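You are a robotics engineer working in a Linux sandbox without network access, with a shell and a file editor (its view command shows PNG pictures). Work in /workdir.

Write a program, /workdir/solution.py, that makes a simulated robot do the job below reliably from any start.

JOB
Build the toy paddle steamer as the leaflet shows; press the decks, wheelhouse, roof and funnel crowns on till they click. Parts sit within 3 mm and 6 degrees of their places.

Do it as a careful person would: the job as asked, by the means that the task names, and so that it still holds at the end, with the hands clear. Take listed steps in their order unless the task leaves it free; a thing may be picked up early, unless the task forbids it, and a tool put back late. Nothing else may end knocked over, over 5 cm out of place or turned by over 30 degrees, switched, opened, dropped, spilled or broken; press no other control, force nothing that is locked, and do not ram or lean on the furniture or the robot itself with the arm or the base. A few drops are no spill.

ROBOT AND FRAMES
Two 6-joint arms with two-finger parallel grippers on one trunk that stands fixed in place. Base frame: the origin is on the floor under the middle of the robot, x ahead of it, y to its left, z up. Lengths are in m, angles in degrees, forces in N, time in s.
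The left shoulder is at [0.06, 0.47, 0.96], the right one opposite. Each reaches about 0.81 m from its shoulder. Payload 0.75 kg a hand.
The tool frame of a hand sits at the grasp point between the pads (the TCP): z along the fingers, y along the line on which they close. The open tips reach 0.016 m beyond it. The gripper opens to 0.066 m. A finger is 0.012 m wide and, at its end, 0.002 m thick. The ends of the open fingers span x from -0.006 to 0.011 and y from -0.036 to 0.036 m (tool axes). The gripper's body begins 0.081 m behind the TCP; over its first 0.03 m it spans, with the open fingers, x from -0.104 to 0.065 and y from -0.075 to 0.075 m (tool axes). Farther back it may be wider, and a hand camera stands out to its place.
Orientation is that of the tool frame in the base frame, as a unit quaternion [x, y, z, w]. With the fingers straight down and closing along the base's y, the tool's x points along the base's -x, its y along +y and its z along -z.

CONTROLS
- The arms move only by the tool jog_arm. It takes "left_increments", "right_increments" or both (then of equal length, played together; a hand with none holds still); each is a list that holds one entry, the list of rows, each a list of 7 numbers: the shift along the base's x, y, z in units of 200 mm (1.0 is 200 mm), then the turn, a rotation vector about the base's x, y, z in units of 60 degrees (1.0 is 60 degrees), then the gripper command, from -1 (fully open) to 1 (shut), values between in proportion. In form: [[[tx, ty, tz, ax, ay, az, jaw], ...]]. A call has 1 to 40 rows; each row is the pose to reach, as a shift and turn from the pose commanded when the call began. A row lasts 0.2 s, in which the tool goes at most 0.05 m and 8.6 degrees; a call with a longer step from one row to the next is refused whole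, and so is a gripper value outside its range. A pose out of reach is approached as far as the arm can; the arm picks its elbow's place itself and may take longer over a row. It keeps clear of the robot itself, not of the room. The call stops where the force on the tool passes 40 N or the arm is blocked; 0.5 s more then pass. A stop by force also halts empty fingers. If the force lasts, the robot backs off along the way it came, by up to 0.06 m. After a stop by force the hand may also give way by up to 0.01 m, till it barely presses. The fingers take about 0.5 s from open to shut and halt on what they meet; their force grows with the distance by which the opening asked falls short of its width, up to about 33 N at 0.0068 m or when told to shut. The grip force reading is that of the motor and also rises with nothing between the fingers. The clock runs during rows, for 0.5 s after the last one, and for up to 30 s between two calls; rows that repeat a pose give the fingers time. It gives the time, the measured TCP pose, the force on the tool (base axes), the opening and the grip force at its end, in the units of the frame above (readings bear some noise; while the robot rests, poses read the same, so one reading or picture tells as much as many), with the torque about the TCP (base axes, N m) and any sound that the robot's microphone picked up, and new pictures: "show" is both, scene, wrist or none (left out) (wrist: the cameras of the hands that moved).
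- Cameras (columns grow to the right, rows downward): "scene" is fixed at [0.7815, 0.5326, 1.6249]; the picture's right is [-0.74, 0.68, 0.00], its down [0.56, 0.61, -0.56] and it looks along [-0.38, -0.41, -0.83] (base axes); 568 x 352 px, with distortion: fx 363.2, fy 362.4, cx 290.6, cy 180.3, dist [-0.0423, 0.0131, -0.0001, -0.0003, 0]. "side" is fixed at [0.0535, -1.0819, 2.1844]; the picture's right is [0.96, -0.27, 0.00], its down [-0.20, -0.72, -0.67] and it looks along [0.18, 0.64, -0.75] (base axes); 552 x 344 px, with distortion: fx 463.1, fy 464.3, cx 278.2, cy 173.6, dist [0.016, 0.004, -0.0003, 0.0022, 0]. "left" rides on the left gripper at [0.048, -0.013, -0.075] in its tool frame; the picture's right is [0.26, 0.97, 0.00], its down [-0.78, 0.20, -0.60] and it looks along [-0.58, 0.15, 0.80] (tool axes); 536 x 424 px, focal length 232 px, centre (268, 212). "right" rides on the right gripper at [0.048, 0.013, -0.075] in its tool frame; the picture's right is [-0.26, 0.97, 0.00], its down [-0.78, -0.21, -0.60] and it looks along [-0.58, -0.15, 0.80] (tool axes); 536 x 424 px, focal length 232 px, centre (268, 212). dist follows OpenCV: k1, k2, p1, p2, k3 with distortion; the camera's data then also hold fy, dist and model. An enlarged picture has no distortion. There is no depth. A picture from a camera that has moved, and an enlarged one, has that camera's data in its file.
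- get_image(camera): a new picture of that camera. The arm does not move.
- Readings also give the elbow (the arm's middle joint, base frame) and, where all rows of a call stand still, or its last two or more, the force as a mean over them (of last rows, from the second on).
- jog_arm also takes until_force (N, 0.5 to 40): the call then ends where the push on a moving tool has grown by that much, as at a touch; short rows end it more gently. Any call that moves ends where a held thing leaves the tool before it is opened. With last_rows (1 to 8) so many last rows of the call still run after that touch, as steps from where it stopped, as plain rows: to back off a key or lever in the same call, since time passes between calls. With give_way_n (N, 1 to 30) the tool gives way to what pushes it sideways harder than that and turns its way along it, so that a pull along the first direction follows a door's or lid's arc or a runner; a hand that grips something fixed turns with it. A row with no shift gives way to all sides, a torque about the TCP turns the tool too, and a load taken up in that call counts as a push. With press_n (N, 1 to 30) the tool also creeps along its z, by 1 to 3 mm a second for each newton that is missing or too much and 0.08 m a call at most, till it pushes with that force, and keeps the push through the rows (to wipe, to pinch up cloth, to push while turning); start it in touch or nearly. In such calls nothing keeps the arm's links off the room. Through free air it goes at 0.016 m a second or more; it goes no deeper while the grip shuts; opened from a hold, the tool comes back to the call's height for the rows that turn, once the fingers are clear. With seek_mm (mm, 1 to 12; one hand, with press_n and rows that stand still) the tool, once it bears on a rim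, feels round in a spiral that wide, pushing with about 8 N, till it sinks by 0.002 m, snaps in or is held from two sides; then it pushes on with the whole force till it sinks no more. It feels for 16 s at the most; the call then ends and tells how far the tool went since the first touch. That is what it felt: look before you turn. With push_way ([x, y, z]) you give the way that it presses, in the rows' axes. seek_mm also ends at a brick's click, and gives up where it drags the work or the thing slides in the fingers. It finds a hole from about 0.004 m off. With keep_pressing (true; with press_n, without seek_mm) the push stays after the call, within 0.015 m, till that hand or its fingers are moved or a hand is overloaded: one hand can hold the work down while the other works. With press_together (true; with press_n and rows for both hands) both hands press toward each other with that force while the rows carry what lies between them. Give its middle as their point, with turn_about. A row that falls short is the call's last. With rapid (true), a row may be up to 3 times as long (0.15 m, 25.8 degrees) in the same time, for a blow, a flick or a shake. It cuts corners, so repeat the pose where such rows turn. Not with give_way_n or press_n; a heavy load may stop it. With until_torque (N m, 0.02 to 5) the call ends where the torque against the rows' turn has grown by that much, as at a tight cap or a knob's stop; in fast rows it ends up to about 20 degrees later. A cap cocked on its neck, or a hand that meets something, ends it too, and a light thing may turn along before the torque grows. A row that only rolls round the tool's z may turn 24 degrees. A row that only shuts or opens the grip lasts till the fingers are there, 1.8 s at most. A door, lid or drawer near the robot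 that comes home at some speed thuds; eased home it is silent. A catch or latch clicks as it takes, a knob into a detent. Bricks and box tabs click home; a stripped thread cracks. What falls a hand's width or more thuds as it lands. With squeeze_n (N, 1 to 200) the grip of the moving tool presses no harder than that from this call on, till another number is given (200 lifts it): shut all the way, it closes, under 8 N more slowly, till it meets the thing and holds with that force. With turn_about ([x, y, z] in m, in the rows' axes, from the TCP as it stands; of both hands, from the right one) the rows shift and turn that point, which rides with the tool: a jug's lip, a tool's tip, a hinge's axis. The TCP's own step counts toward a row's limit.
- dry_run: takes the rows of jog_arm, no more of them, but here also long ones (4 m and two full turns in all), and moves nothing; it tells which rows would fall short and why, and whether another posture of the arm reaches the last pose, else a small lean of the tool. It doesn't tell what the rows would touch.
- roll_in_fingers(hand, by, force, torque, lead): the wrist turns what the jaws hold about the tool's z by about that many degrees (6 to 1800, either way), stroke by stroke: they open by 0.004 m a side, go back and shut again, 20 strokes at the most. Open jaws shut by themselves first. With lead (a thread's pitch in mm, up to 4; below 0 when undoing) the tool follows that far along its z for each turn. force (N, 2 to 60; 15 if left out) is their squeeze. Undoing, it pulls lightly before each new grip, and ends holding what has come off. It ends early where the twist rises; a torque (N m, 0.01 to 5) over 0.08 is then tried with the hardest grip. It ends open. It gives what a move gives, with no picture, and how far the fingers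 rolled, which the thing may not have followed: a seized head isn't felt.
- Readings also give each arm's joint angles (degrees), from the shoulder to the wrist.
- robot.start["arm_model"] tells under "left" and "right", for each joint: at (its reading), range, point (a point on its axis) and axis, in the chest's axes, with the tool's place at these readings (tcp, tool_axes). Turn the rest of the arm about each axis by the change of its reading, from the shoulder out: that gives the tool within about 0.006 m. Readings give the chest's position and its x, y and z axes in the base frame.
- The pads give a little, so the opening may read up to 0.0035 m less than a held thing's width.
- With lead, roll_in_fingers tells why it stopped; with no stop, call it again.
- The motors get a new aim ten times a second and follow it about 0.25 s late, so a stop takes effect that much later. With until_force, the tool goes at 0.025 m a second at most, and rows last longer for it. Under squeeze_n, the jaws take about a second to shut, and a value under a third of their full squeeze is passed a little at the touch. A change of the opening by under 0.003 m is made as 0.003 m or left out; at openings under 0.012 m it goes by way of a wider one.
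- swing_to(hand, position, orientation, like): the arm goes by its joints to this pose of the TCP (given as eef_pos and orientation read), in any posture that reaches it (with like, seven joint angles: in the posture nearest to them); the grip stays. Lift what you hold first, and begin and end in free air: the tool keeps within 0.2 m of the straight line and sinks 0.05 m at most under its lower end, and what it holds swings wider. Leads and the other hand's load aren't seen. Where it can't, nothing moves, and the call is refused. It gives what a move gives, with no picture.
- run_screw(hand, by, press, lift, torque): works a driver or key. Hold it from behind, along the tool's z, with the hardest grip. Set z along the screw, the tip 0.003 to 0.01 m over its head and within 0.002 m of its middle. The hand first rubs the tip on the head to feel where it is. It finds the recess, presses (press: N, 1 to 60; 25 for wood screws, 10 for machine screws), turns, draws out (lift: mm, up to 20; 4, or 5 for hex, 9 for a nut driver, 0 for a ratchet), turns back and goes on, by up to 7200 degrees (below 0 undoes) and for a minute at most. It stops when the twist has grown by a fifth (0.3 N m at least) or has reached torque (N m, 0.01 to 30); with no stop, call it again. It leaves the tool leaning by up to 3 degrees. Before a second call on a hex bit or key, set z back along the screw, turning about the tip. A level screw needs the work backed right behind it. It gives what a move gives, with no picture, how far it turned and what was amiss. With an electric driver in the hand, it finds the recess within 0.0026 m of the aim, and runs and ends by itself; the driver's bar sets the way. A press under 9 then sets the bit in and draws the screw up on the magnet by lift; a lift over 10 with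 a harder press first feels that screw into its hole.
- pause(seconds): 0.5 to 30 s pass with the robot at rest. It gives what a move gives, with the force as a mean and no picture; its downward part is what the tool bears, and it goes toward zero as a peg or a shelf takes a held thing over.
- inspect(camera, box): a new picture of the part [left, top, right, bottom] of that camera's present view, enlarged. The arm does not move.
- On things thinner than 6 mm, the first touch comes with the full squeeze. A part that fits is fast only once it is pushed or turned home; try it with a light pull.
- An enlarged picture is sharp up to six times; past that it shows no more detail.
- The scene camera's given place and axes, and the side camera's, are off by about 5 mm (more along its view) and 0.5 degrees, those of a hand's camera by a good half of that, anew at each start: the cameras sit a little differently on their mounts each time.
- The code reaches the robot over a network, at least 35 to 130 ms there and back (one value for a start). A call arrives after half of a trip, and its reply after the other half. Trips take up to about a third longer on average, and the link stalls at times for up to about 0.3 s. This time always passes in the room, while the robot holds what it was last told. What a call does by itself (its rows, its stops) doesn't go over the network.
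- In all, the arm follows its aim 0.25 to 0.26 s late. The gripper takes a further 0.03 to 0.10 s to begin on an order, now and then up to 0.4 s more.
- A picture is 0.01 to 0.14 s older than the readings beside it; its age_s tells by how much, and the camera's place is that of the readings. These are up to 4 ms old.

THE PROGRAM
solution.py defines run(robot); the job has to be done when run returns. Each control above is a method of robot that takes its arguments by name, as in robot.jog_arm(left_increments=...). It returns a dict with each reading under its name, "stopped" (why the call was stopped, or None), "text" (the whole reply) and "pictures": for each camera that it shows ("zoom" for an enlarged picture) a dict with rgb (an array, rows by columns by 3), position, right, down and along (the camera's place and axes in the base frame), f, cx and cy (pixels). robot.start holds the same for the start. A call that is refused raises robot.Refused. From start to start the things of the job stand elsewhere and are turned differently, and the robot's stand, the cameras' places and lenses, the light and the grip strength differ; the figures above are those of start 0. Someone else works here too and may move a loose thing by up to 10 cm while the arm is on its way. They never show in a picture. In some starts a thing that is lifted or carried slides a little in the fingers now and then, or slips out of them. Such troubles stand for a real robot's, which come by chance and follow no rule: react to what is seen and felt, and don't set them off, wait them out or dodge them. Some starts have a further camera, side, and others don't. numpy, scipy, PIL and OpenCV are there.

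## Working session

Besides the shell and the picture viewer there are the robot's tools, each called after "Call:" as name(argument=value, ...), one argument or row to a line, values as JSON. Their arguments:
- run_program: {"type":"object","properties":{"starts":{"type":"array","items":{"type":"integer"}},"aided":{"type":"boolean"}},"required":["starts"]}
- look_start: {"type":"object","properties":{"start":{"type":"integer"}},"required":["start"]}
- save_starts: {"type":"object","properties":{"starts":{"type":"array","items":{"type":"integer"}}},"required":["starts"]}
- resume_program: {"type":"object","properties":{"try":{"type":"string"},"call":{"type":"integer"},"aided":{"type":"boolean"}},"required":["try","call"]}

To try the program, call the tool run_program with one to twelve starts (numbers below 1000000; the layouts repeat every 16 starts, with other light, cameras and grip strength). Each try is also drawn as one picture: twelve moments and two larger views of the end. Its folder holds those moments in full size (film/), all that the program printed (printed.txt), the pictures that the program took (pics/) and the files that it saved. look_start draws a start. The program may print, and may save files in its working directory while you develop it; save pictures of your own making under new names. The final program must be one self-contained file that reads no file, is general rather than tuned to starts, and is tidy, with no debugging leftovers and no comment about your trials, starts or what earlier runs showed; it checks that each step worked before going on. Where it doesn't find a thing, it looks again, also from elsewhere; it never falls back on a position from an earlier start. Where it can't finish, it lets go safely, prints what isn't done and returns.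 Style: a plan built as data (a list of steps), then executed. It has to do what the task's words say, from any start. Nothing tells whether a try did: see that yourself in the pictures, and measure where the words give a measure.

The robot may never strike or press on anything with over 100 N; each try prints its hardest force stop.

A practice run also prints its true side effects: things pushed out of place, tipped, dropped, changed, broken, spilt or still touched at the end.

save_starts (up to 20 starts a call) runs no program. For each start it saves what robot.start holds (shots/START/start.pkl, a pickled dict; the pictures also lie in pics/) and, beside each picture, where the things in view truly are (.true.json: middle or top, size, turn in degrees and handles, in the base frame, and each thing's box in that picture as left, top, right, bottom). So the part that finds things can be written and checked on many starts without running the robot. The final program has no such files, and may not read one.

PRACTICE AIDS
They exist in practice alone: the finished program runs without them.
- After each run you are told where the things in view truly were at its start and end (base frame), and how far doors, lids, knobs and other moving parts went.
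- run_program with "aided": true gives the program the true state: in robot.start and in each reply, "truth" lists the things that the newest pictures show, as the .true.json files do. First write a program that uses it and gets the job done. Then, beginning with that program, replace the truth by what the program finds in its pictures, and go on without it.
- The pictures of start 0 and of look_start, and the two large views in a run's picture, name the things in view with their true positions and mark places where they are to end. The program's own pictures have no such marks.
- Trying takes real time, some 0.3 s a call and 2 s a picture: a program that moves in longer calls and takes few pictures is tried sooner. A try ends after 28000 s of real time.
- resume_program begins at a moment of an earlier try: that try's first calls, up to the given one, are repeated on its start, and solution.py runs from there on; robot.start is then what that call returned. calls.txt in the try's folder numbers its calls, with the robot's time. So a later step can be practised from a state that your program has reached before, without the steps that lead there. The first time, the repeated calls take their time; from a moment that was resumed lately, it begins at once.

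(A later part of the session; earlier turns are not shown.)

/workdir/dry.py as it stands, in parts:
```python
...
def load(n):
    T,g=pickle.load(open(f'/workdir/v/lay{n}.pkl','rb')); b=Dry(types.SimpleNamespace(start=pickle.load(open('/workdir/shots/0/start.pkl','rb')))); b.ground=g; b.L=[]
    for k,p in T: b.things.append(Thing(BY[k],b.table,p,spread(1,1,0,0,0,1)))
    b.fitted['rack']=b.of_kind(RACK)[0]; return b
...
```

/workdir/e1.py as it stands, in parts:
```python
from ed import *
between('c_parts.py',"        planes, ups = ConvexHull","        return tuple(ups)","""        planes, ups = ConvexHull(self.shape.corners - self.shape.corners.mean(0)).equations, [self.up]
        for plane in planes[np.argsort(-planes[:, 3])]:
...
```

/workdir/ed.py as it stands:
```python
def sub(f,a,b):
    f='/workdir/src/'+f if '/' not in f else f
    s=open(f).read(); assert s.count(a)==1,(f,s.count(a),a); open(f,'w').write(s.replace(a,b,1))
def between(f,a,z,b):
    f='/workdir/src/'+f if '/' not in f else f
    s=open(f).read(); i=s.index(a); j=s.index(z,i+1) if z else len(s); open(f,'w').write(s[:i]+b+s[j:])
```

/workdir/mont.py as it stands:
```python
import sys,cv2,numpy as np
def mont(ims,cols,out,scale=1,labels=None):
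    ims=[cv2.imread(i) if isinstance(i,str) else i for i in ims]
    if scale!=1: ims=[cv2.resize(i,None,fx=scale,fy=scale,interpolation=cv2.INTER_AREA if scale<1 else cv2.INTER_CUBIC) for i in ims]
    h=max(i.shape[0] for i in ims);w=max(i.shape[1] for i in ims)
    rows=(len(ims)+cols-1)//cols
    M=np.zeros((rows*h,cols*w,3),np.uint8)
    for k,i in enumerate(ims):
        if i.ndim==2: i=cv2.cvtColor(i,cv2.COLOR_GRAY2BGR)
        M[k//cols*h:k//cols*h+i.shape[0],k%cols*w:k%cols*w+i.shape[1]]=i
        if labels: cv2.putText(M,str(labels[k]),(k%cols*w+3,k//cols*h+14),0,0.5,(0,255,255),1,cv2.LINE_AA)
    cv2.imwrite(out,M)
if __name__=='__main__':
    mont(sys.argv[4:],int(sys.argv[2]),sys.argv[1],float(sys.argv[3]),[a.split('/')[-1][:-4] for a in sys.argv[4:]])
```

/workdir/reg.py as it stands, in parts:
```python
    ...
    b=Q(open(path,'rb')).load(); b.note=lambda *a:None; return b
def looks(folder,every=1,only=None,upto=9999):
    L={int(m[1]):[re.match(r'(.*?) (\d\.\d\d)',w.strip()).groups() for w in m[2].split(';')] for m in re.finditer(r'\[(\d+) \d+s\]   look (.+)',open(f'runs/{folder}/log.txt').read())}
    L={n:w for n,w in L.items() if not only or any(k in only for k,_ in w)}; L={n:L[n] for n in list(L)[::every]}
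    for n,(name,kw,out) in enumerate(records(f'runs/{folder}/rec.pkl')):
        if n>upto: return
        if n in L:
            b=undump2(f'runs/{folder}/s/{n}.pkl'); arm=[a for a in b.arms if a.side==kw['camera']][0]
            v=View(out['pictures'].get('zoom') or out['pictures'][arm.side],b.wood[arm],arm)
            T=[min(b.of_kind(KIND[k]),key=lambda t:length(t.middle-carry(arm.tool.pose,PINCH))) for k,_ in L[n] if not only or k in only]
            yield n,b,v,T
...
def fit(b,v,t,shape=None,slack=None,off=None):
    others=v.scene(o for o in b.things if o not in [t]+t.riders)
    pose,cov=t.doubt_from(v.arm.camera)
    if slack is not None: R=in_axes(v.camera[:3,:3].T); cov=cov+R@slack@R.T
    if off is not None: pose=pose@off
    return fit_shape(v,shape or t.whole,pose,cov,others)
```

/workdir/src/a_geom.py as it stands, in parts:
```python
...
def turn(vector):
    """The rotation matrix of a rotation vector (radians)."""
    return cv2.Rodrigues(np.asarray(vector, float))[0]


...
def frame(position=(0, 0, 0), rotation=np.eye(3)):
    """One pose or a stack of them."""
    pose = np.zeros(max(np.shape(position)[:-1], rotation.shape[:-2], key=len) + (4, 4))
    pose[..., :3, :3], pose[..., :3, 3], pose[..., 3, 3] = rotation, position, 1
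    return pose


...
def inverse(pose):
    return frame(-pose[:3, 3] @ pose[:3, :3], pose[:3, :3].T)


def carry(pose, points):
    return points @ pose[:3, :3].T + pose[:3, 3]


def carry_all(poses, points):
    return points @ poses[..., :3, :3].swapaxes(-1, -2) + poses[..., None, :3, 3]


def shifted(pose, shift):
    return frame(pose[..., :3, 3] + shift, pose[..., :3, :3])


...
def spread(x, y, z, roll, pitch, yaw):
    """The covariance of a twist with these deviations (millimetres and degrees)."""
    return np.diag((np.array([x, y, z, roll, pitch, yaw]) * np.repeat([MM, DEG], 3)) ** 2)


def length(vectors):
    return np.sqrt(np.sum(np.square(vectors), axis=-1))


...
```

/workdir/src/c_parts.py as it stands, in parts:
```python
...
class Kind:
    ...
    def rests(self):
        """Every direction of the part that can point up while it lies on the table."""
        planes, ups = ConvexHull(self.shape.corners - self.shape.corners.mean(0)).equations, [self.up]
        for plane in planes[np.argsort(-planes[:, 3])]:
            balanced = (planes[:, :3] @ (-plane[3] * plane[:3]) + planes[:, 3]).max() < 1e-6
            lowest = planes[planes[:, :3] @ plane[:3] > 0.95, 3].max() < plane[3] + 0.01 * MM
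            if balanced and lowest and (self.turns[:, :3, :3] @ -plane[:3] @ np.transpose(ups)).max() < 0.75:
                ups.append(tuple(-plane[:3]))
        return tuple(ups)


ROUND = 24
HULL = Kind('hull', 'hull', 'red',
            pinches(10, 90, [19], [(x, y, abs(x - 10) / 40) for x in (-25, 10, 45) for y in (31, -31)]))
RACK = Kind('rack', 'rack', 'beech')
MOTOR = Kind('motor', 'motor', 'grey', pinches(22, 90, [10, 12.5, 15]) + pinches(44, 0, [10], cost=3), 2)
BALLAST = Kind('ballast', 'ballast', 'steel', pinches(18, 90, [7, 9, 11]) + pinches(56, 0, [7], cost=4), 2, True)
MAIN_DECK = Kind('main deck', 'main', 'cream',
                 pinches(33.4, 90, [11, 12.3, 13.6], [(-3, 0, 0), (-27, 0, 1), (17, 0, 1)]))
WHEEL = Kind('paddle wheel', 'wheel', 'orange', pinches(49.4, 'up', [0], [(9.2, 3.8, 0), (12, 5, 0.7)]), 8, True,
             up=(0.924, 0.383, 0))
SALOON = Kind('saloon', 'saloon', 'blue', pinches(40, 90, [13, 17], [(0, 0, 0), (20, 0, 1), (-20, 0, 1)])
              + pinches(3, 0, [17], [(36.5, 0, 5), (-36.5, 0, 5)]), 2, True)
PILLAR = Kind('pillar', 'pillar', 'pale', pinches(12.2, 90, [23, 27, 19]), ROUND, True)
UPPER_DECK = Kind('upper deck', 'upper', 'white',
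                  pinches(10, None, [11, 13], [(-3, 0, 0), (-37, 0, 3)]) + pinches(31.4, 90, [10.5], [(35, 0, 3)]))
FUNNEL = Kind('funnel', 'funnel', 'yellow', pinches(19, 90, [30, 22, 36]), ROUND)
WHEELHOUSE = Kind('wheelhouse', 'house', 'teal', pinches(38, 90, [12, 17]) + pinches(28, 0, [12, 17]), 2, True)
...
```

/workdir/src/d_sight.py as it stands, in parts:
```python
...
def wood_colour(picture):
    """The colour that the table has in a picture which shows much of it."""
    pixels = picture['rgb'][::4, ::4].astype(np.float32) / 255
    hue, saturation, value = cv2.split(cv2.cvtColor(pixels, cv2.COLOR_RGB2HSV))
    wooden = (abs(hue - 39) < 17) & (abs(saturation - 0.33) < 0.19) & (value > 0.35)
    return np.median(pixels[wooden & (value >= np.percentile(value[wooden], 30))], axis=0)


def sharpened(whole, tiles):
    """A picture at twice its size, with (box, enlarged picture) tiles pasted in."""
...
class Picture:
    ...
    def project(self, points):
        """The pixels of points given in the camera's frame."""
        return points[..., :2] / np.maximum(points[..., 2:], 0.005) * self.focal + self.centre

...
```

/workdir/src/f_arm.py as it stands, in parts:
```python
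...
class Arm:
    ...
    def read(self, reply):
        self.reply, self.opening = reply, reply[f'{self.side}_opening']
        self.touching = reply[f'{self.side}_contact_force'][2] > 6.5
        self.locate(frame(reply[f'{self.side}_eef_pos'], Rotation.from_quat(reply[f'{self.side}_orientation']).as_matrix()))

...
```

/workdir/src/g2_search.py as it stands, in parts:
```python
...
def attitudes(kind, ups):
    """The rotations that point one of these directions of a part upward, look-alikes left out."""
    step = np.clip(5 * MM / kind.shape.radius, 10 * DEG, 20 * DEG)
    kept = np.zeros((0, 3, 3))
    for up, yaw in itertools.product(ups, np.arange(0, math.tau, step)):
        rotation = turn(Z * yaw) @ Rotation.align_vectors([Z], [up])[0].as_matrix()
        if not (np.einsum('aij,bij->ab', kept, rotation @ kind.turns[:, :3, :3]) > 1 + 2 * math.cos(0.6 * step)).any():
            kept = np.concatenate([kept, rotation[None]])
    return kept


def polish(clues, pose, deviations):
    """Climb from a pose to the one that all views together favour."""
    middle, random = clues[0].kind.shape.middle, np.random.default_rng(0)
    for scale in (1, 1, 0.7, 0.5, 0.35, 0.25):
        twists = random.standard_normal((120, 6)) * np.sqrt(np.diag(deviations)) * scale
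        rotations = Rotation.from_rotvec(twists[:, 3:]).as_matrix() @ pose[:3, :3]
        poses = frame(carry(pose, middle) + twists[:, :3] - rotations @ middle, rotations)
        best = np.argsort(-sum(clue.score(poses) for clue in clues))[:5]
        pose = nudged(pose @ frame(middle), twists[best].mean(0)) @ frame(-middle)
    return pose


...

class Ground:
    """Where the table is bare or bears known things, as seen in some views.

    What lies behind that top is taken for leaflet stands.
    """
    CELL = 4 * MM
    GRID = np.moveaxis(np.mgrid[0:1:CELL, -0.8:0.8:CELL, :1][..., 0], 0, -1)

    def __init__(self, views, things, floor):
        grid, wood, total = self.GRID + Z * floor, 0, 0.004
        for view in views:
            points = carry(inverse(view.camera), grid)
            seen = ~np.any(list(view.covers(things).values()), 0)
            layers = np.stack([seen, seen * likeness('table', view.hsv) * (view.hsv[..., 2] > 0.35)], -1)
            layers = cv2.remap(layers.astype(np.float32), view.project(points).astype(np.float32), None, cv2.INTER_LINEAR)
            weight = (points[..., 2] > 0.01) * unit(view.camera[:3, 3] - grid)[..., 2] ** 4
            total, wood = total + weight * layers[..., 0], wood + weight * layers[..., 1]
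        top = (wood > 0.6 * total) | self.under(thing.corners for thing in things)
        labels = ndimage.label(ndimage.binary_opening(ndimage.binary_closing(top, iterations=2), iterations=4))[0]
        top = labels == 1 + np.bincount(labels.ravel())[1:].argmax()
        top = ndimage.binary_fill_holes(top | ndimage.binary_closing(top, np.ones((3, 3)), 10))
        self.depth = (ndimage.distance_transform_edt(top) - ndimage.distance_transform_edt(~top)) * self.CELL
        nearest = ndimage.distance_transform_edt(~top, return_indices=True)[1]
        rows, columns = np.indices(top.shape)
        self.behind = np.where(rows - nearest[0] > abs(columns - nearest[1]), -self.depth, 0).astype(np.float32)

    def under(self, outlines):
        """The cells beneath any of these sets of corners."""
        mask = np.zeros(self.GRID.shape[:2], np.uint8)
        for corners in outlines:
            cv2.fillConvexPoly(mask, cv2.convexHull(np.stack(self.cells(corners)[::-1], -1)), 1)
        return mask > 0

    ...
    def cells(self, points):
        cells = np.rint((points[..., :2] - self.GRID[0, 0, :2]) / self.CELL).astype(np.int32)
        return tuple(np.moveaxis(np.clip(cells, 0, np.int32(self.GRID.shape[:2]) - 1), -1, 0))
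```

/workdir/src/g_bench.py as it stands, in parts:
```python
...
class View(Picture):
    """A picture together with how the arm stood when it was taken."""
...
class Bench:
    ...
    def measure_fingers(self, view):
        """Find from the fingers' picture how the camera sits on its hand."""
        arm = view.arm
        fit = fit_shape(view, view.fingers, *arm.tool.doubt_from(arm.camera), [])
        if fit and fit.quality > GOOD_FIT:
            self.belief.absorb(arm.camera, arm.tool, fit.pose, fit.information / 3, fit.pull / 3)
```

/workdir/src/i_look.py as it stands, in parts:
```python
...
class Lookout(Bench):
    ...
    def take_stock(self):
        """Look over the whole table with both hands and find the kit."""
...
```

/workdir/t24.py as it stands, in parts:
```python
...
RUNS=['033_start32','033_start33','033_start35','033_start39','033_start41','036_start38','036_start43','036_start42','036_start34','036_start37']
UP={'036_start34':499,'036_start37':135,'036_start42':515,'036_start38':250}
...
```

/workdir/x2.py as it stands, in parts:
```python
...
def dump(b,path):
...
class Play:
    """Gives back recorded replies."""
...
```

```bash
cd /workdir && python - <<'EOF'
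from ed import *
sub('g2_search.py','''class Ground:
    """Where the table is bare or bears known things, as seen in some views.

    What lies behind that top is taken for leaflet stands.
    """''','''STAND_WIDTH, STAND_HEIGHT, STAND_LEAN = 430 * MM, 270 * MM, 30 * DEG


class Ground:
    """Where the table is bare or bears known things, and where the two leaflet stands are."""''')
between('g2_search.py','        nearest = ndimage.distance_transform_edt(~top','    def under(','''        self.stands = self.foot_line(2 * wood / total - 1 + 0.004 / total)

    def foot_line(self, woodiness):
        """The middle of the stands' common foot line: the pose at which their outline best parts wood from card."""
        def contrast(poses):
            return (woodiness[self.cells(carry_all(poses, outside))] - woodiness[self.cells(carry_all(poses, inside))]).sum(-1)

        gaps = np.resize([3, 7, 12, 24], 200)[:, None] * MM
        edge = np.r_[np.linspace(Y, -Y, 160) * STAND_WIDTH, np.linspace(0 * X, 0.12 * X, 40) - Y * STAND_WIDTH]
        outside, inside = (edge + sign * gaps * np.repeat([X, Y], (160, 40), 0) for sign in (-1, 1))
        best = np.array([700, -50, 0])
        for steps in ((12, 25, 2), (3, 12, 0.4), (1, 2, 0.1)):
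            tries = best + np.mgrid[-12:13, -12:13, -12:13].reshape(3, -1).T * steps
            rotations = Rotation.from_rotvec(tries * Z * DEG).as_matrix()
            best = tries[contrast(frame(tries * (MM, MM, 0), rotations)).argmax()]
        return at(*best[:2], yaw=best[2])

    def stand_gap(self, points, floor):
        """About how far these points are from the stands; the left one leans away, the right one this way."""
        x, y, z = np.moveaxis(carry(inverse(self.stands), points - Z * floor), -1, 0)
        left = np.maximum(z * math.sin(STAND_LEAN) - x * math.cos(STAND_LEAN), -y)
        right = np.maximum(np.minimum(z / 5, 22 * MM) - x, y)
        return np.max([np.minimum(left, right), abs(y) - STAND_WIDTH, z - STAND_HEIGHT], 0)

''')
EOF
cat > det2.py <<'EOF'
"""Replay surveys; print adoptions; save layouts to v/lay*.pkl and overlays of the stands."""
from reg import *
import types
from mont import mont
LAY=pickle.load(open('/workdir/layouts.pkl','rb'))
class B(Logged):
    def note(s,*a): s.notes.append(a)
    def hunt(s,*a): pass
    def panorama(s,*a):
        v=next(s.given) if s.given else super().panorama(*a); s.views.append(v); return v
def survey(f):
    if f[:3] in ('016','017'):
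        st,log=pickle.load(open(f'/workdir/runs/{f}/log.pkl','rb')); b=B(types.SimpleNamespace(start=st))
        def gen():
            for i,l in list(enumerate(log))[::4]:
                arm=b.arms[l['hand']=='right']; arm.read(l['read']); b.wood.setdefault(arm,wood_colour(l)); v=View(sharpened(l,[(m['box'],m) for m in log[i+1:i+3]]),b.wood[arm],arm); b.measure_fingers(v); yield v
        b.given=gen()
    else: b=B(Play(f)); b.given=None
    b.views=[]; b.notes=[]; b.take_stock(); return b
def one(f):
    b=survey(f); s=int(f.split('start')[1]); A=[(a[1],a[2],float(a[3][6:]),float(np.mean(a[4][:3])) if len(a[4]) else 0) for a in b.notes if a[0]=='adopt']
    bad=[t['name'] for t in LAY[s%16] if min(length((x.middle-t['centre'])[:2]) for x in b.things)>.028]
    print(f,'missing',[k.name for k in b.missing],bad or '',(b.ground.stands[:2,3]/MM).round(),' '.join('%s%s %.2f/%.2f'%(k,'~'*(y>0),q,l) for k,y,l,q in A if q<l+.1 and (not y or q>l-.05)),flush=True)
    if f[:3] in ('016','017'): pickle.dump(([(t.kind.name,t.local) for t in b.things],b.ground),open(f'v/lay{s}.pkl','wb'))
    ims=[]
    for k in (3,6):
        v=b.views[k]; im=(v.rgb[...,::-1].clip(0,1)*255).astype(np.uint8).copy()
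        for P in ([(0,430,0),(0,0,0),(156,0,270),(156,430,270),(0,430,0)],[(0,0,0),(0,-430,0),(170,-430,0),(22,-430,270),(22,0,270),(170,0,0),(0,0,0)]):
            P=np.concatenate([np.linspace(p,q,30) for p,q in zip(P,P[1:])])*MM; c=carry(inverse(v.camera),carry(b.ground.stands,P)+Z*b.floor)
            for p in v.project(c[c[:,2]>.01]): cv2.circle(im,tuple(p.astype(int).tolist()),4,(255,0,255),-1)
        ims.append(cv2.resize(im,None,fx=.22,fy=.22,interpolation=cv2.INTER_AREA))
    return ims
if __name__=='__main__':
    import multiprocessing as mp
    F=sorted((os.path.basename(p) for a in sys.argv[1:] for p in glob.glob(f'runs/{a}*')),key=lambda f:int(f.split('start')[1]))
    mont(sum(mp.Pool(2).map(one,F),[]),6,'v/a.png')
EOF
time python det2.py 016 017
```

```text
Traceback (most recent call last):
  File "/workdir/det2.py", line 36, in <module>
    mont(sum(mp.Pool(2).map(one,F),[]),6,'v/a.png')
         ~~~^^^^^^^^^^^^^^^^^^^^^^^^^^
TypeError: can only concatenate list (not "NoneType") to list

real	0m1.707s
user	0m2.376s
sys	0m0.594s
```

View /workdir/v/a.png

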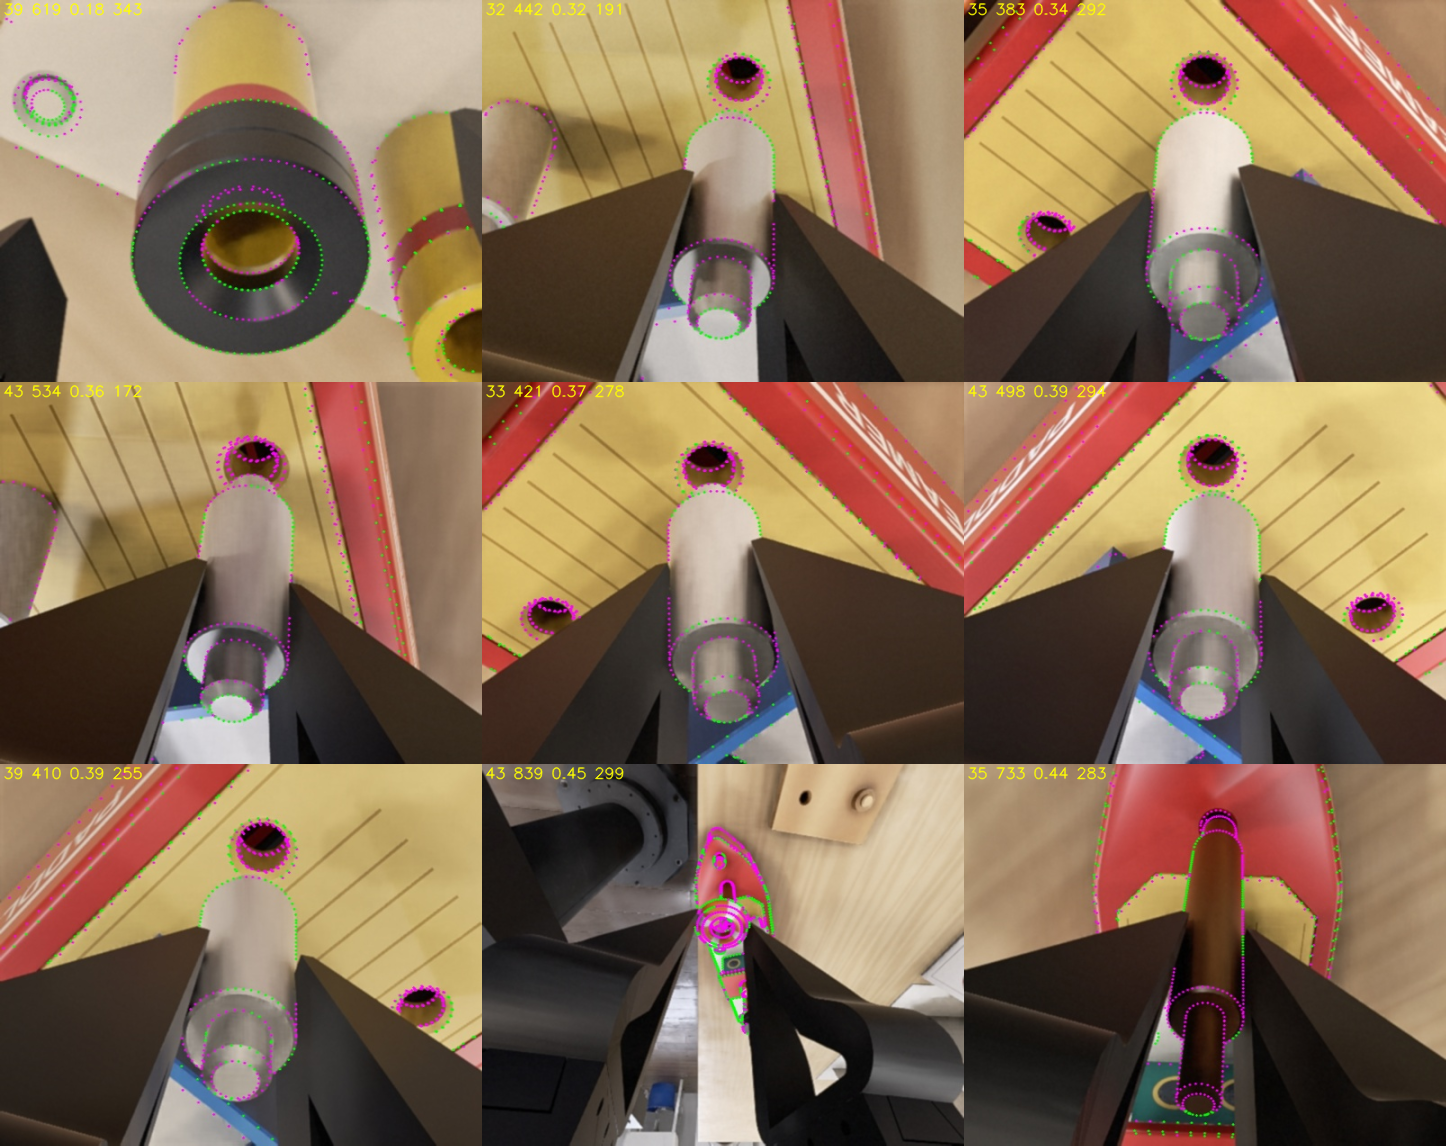

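```bash
cd /workdir && python - <<'EOF'
from ed import *
sub('./det2.py',"next(s.given) if s.given","(next(s.given,None) or s.views[-1]) if s.given")
EOF
time python det2.py 016 017
```

```text
016_start2 missing []  [633. -27.] paddle wheel 0.35/0.58 upper deck 0.64/0.58 upper deck~ 0.72/0.64
016_start0 missing ['pillar'] ['deck pillar'] [663.  96.] mast 0.63/0.58 pillar 0.43/0.74 pillar 0.36/0.75 pillar 0.60/0.78 pillar 0.21/0.79 pillar 0.47/0.58 pillar 0.34/0.58 pillar 0.41/0.67 pillar 0.30/0.69 pillar 0.35/0.70 pillar 0.46/0.70 pillar 0.28/0.70 pillar 0.36/0.78 pillar 0.43/0.58 pillar 0.38/0.58 pillar 0.42/0.58 pillar 0.57/0.65 pillar 0.43/0.66 pillar 0.38/0.67 pillar 0.42/0.68 pillar 0.50/0.71
016_start3 missing []  [ 626. -154.] main deck 0.62/0.58 upper deck 0.67/0.58
016_start1 missing [] ['funnel crown'] [ 591. -150.] upper deck 0.64/0.58 life ring 0.16/0.58 life ring 0.18/0.58
016_start4 missing ['flag'] ['boat flag'] [ 677. -150.] flag 0.56/0.58 flag 0.51/0.58 flag 0.42/0.58 flag 0.31/0.58 flag 0.23/0.58 flag 0.26/0.58 flag 0.17/0.58 flag 0.06/0.58 flag 0.49/0.58 flag 0.34/0.58 flag 0.53/0.58 flag 0.51/0.58 flag 0.54/0.58 flag 0.43/0.58 flag 0.38/0.58 flag 0.37/0.58 flag 0.32/0.58 flag 0.50/0.58 flag 0.45/0.58 flag 0.22/0.58 flag 0.38/0.58 flag 0.15/0.58 flag 0.14/0.58
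016_start6 missing []  [615. -46.] upper deck 0.55/0.58 upper deck~ 0.64/0.58
016_start5 missing []  [ 627. -148.] upper deck 0.60/0.58 upper deck~ 0.69/0.60 life ring 0.17/0.58 life ring 0.66/0.58
016_start7 missing []  [606.  33.] main deck 0.66/0.58 upper deck 0.64/0.58 upper deck~ 0.74/0.64 crown 0.62/0.58
017_start8 missing []  [625. -58.] paddle wheel 0.35/0.58 paddle wheel 0.79/0.76 upper deck 0.60/0.58 upper deck~ 0.65/0.60 wheelhouse 0.64/0.58
017_start10 missing []  [ 683. -173.] 
017_start11 missing []  [675. -27.] upper deck 0.59/0.58 upper deck~ 0.66/0.59 life ring 0.24/0.58 life ring 0.23/0.58 life ring 0.23/0.58 life ring 0.22/0.58 life ring 0.20/0.58
017_start9 missing []  [614.  48.] main deck 0.66/0.58 upper deck 0.63/0.58 wheelhouse 0.54/0.58 wheelhouse 0.56/0.64 flag 0.48/0.58 flag 0.38/0.58 flag 0.44/0.58 flag 0.39/0.58 flag 0.28/0.58 flag 0.28/0.58 flag 0.33/0.58 wheelhouse 0.55/0.58 wheelhouse 0.40/0.58 wheelhouse 0.60/0.58
017_start12 missing []  [653.  21.] upper deck 0.60/0.58
017_start14 missing []  [645. -44.] upper deck 0.57/0.58 upper deck~ 0.67/0.58 wheelhouse 0.71/0.62
017_start13 missing []  [602. -71.] upper deck 0.59/0.58 upper deck~ 0.65/0.59 life ring 0.65/0.58
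017_start15 missing []  [630. -31.] upper deck 0.58/0.58 upper deck~ 0.64/0.58
real	2m0.644s
user	3m43.037s
sys	0m11.984s
```

View /workdir/v/a.png

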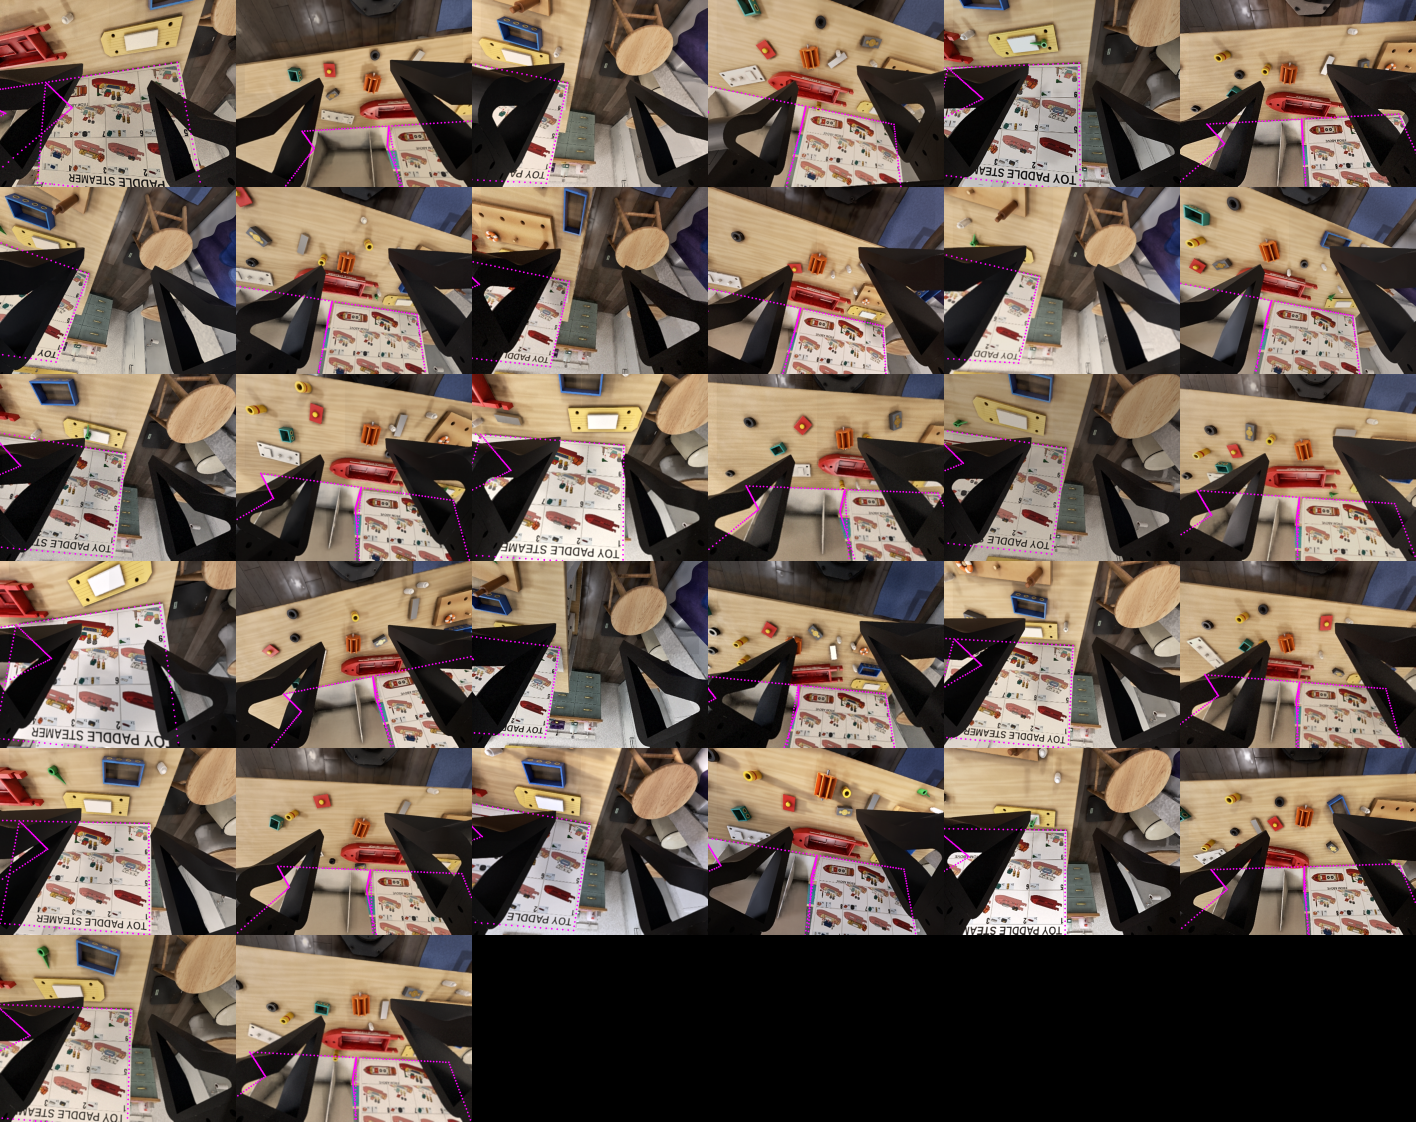

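```bash
cd /workdir && python - <<'EOF'
from ed import *
sub('c_parts.py','''        return tuple(ups)
''','''        return tuple(ups)

    def distinct(self, rotations, tolerance):
        """These rotations of the part, without those that look like an earlier one."""
        kept = np.zeros((0, 3, 3))
        for rotation in rotations:
            if not (np.einsum('aij,bij->ab', kept, rotation @ self.turns[:, :3, :3]) > 1 + 2 * math.cos(tolerance)).any():
                kept = np.concatenate([kept, rotation[None]])
        return kept

    def doubles(self, pose):
        """This pose and those others of about the same bulk that could be taken for it."""
        corners, middle = self.shape.corners, self.shape.middle
        size, quarters = np.ptp(corners, axis=0), sorted(Rotation.create_group('O').as_matrix(), key=lambda r: -r.trace())
        quarters = [r for r in quarters if (abs(r) @ size / size).max() < 1.45 and (r[2, 2] > 0.9 or size.max() < 0.2)]
        poses = pose @ frame(middle, self.distinct(quarters, 20 * DEG)) @ frame(-middle)
        lowest = carry_all(poses, corners)[..., 2].min(1)
        return shifted(poses, np.outer(lowest[0] - lowest, Z))
''')
between('g2_search.py','    kept = np.zeros((0, 3, 3))','def polish','''    return kind.distinct([turn(Z * yaw) @ Rotation.align_vectors([Z], [up])[0].as_matrix()
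                          for up in ups for yaw in np.arange(0, math.tau, step)], 0.6 * step)


''')
EOF
cat > t26.py <<'EOF'
from reg import *
from t24 import RUNS,UP
def one(f):
    R=[]; L=open(f'runs/{f}/log.txt').read().split('\n'); first={int(L[i+1][1:].split()[0]) for i,l in enumerate(L) if 'LEG' in l and L[i+1]}
    for n,b,v,T in looks(f,1,upto=UP.get(f,9999),pick=first):
        t=T[-1]; q=[]
        for p in t.kind.doubles(t.pose):
            F=fit(b,v,t,slack=spread(2,2,.5,.1,.1,3),off=inverse(t.pose)@p); q.append((F.quality,F.closeness) if F else (0,0))
        q=np.array(q)
        if len(q)>1: R.append((t.kind.name,len(q),q[0]-q[1:].max(0),f[-2:],n))
    return R
import multiprocessing as mp
R=sum(mp.Pool(2).map(one,RUNS),[])
for k in sorted({r[0] for r in R}):
    r=[x for x in R if x[0]==k]; print(k,r[0][1],' '.join('%.2f/%.2f'%tuple(x[2])+(f'({x[3]} {x[4]})' if x[2].min()<.02 else '') for x in r))
EOF
python - <<'EOF'
from ed import *
sub('./reg.py','upto=9999):','upto=9999,pick=None):')
sub('./reg.py','        if n in L:','        if n in L and (pick is None or n in pick):')
EOF
python t26.py
```

```text
ballast 2 0.43/0.46 0.30/0.39 0.38/0.43 0.31/0.31 0.56/0.54 0.64/0.60 0.51/0.58 0.47/0.51 0.37/0.45 0.82/0.87 0.53/0.61 0.22/0.27 0.49/0.47 0.49/0.48 0.53/0.62
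crown 2 0.20/0.19 0.19/0.19 0.21/0.19 0.22/0.23 0.21/0.20 0.20/0.25 0.19/0.18 0.18/0.18 0.18/0.17 0.23/0.21 0.22/0.19 0.24/0.23 0.20/0.22 0.20/0.18 0.22/0.21
flag 4 0.56/0.64 0.55/0.55 0.59/0.58 0.64/0.64 0.47/0.53 0.23/0.15 -0.18/-0.27(41 333) 0.45/0.48 0.58/0.61 0.56/0.56
funnel 2 0.42/0.41 0.44/0.42 0.43/0.43 0.44/0.41 0.35/0.54 0.42/0.39 0.44/0.43 0.41/0.42 0.43/0.43 0.44/0.42 0.45/0.45 0.31/0.50 0.43/0.41 0.42/0.42 0.43/0.42 0.42/0.43
hull 2 0.29/0.29 0.29/0.28 0.27/0.28 0.28/0.28 0.37/0.30 0.37/0.37 0.38/0.34 0.40/0.33 0.38/0.38 0.37/0.36
main deck 4 0.27/0.25 0.23/0.23 0.24/0.21 0.23/0.22 0.30/0.28 0.21/0.18 0.27/0.22 0.26/0.22 0.27/0.23 0.24/0.24 0.25/0.23 0.27/0.25 0.22/0.22 0.23/0.22 0.23/0.22 0.23/0.22
mast 2 0.15/0.26 0.16/0.15 0.32/0.29 0.30/0.26 0.28/0.30 0.30/0.32 0.25/0.31 0.32/0.34 0.20/0.26 0.31/0.36 0.14/0.19
motor 4 0.01/0.04(32 169) 0.00/0.03(33 90) 0.01/0.03(33 194) -0.00/-0.02(35 164) 0.02/0.05 0.02/0.01(39 174) -0.08/-0.09(41 93) 0.07/0.12 0.00/0.09(38 115) 0.00/0.00(38 136) 0.00/-0.00(43 193) 0.00/-0.00(43 219) 0.00/0.07(42 69) -0.12/-0.10(42 196) 0.00/0.01(34 147) 0.00/0.00(34 170)
paddle wheel 3 0.69/0.66 0.66/0.67 0.71/0.72 0.58/0.63 0.71/0.71 0.67/0.70 -0.02/-0.01(39 69) 0.71/0.71 0.64/0.62 0.58/0.54 0.69/0.73 0.72/0.70 0.65/0.63 0.72/0.72 0.68/0.68 0.66/0.68 0.73/0.71
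roof 4 0.49/0.50 0.46/0.42 0.49/0.48 0.52/0.49 0.45/0.45 0.49/0.43 0.47/0.49
upper deck 4 0.15/0.11 0.18/0.18 0.17/0.14 0.11/0.09 0.16/0.16 0.12/0.10 0.14/0.12
wheelhouse 4 0.25/0.32 0.39/0.41 0.29/0.30 0.23/0.23 0.19/0.20 0.22/0.24
```

```bash
cd /workdir && wc -l src/*.py
```

```text
    93 src/a_geom.py
   178 src/b_solids.py
   205 src/c_parts.py
   254 src/d_sight.py
   158 src/e_belief.py
   146 src/f_arm.py
   223 src/g2_search.py
   133 src/g_bench.py
   297 src/h_plan.py
   160 src/i_look.py
   330 src/j_work.py
  2177 total
## ctx 6
Servo noise (0.1-0.15 deg per joint per call, ~0.7 mm) is inherent in all modes; fixed play + gain filter. Force reading z<2.5 in free descent. mon.sh logs memory to v/mon.txt. Dev starts 32..47.
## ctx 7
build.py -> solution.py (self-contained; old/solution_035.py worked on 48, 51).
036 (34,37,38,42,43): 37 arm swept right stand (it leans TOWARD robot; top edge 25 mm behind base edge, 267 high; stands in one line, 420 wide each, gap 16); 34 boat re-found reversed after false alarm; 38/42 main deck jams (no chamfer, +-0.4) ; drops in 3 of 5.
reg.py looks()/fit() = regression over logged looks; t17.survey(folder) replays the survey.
```

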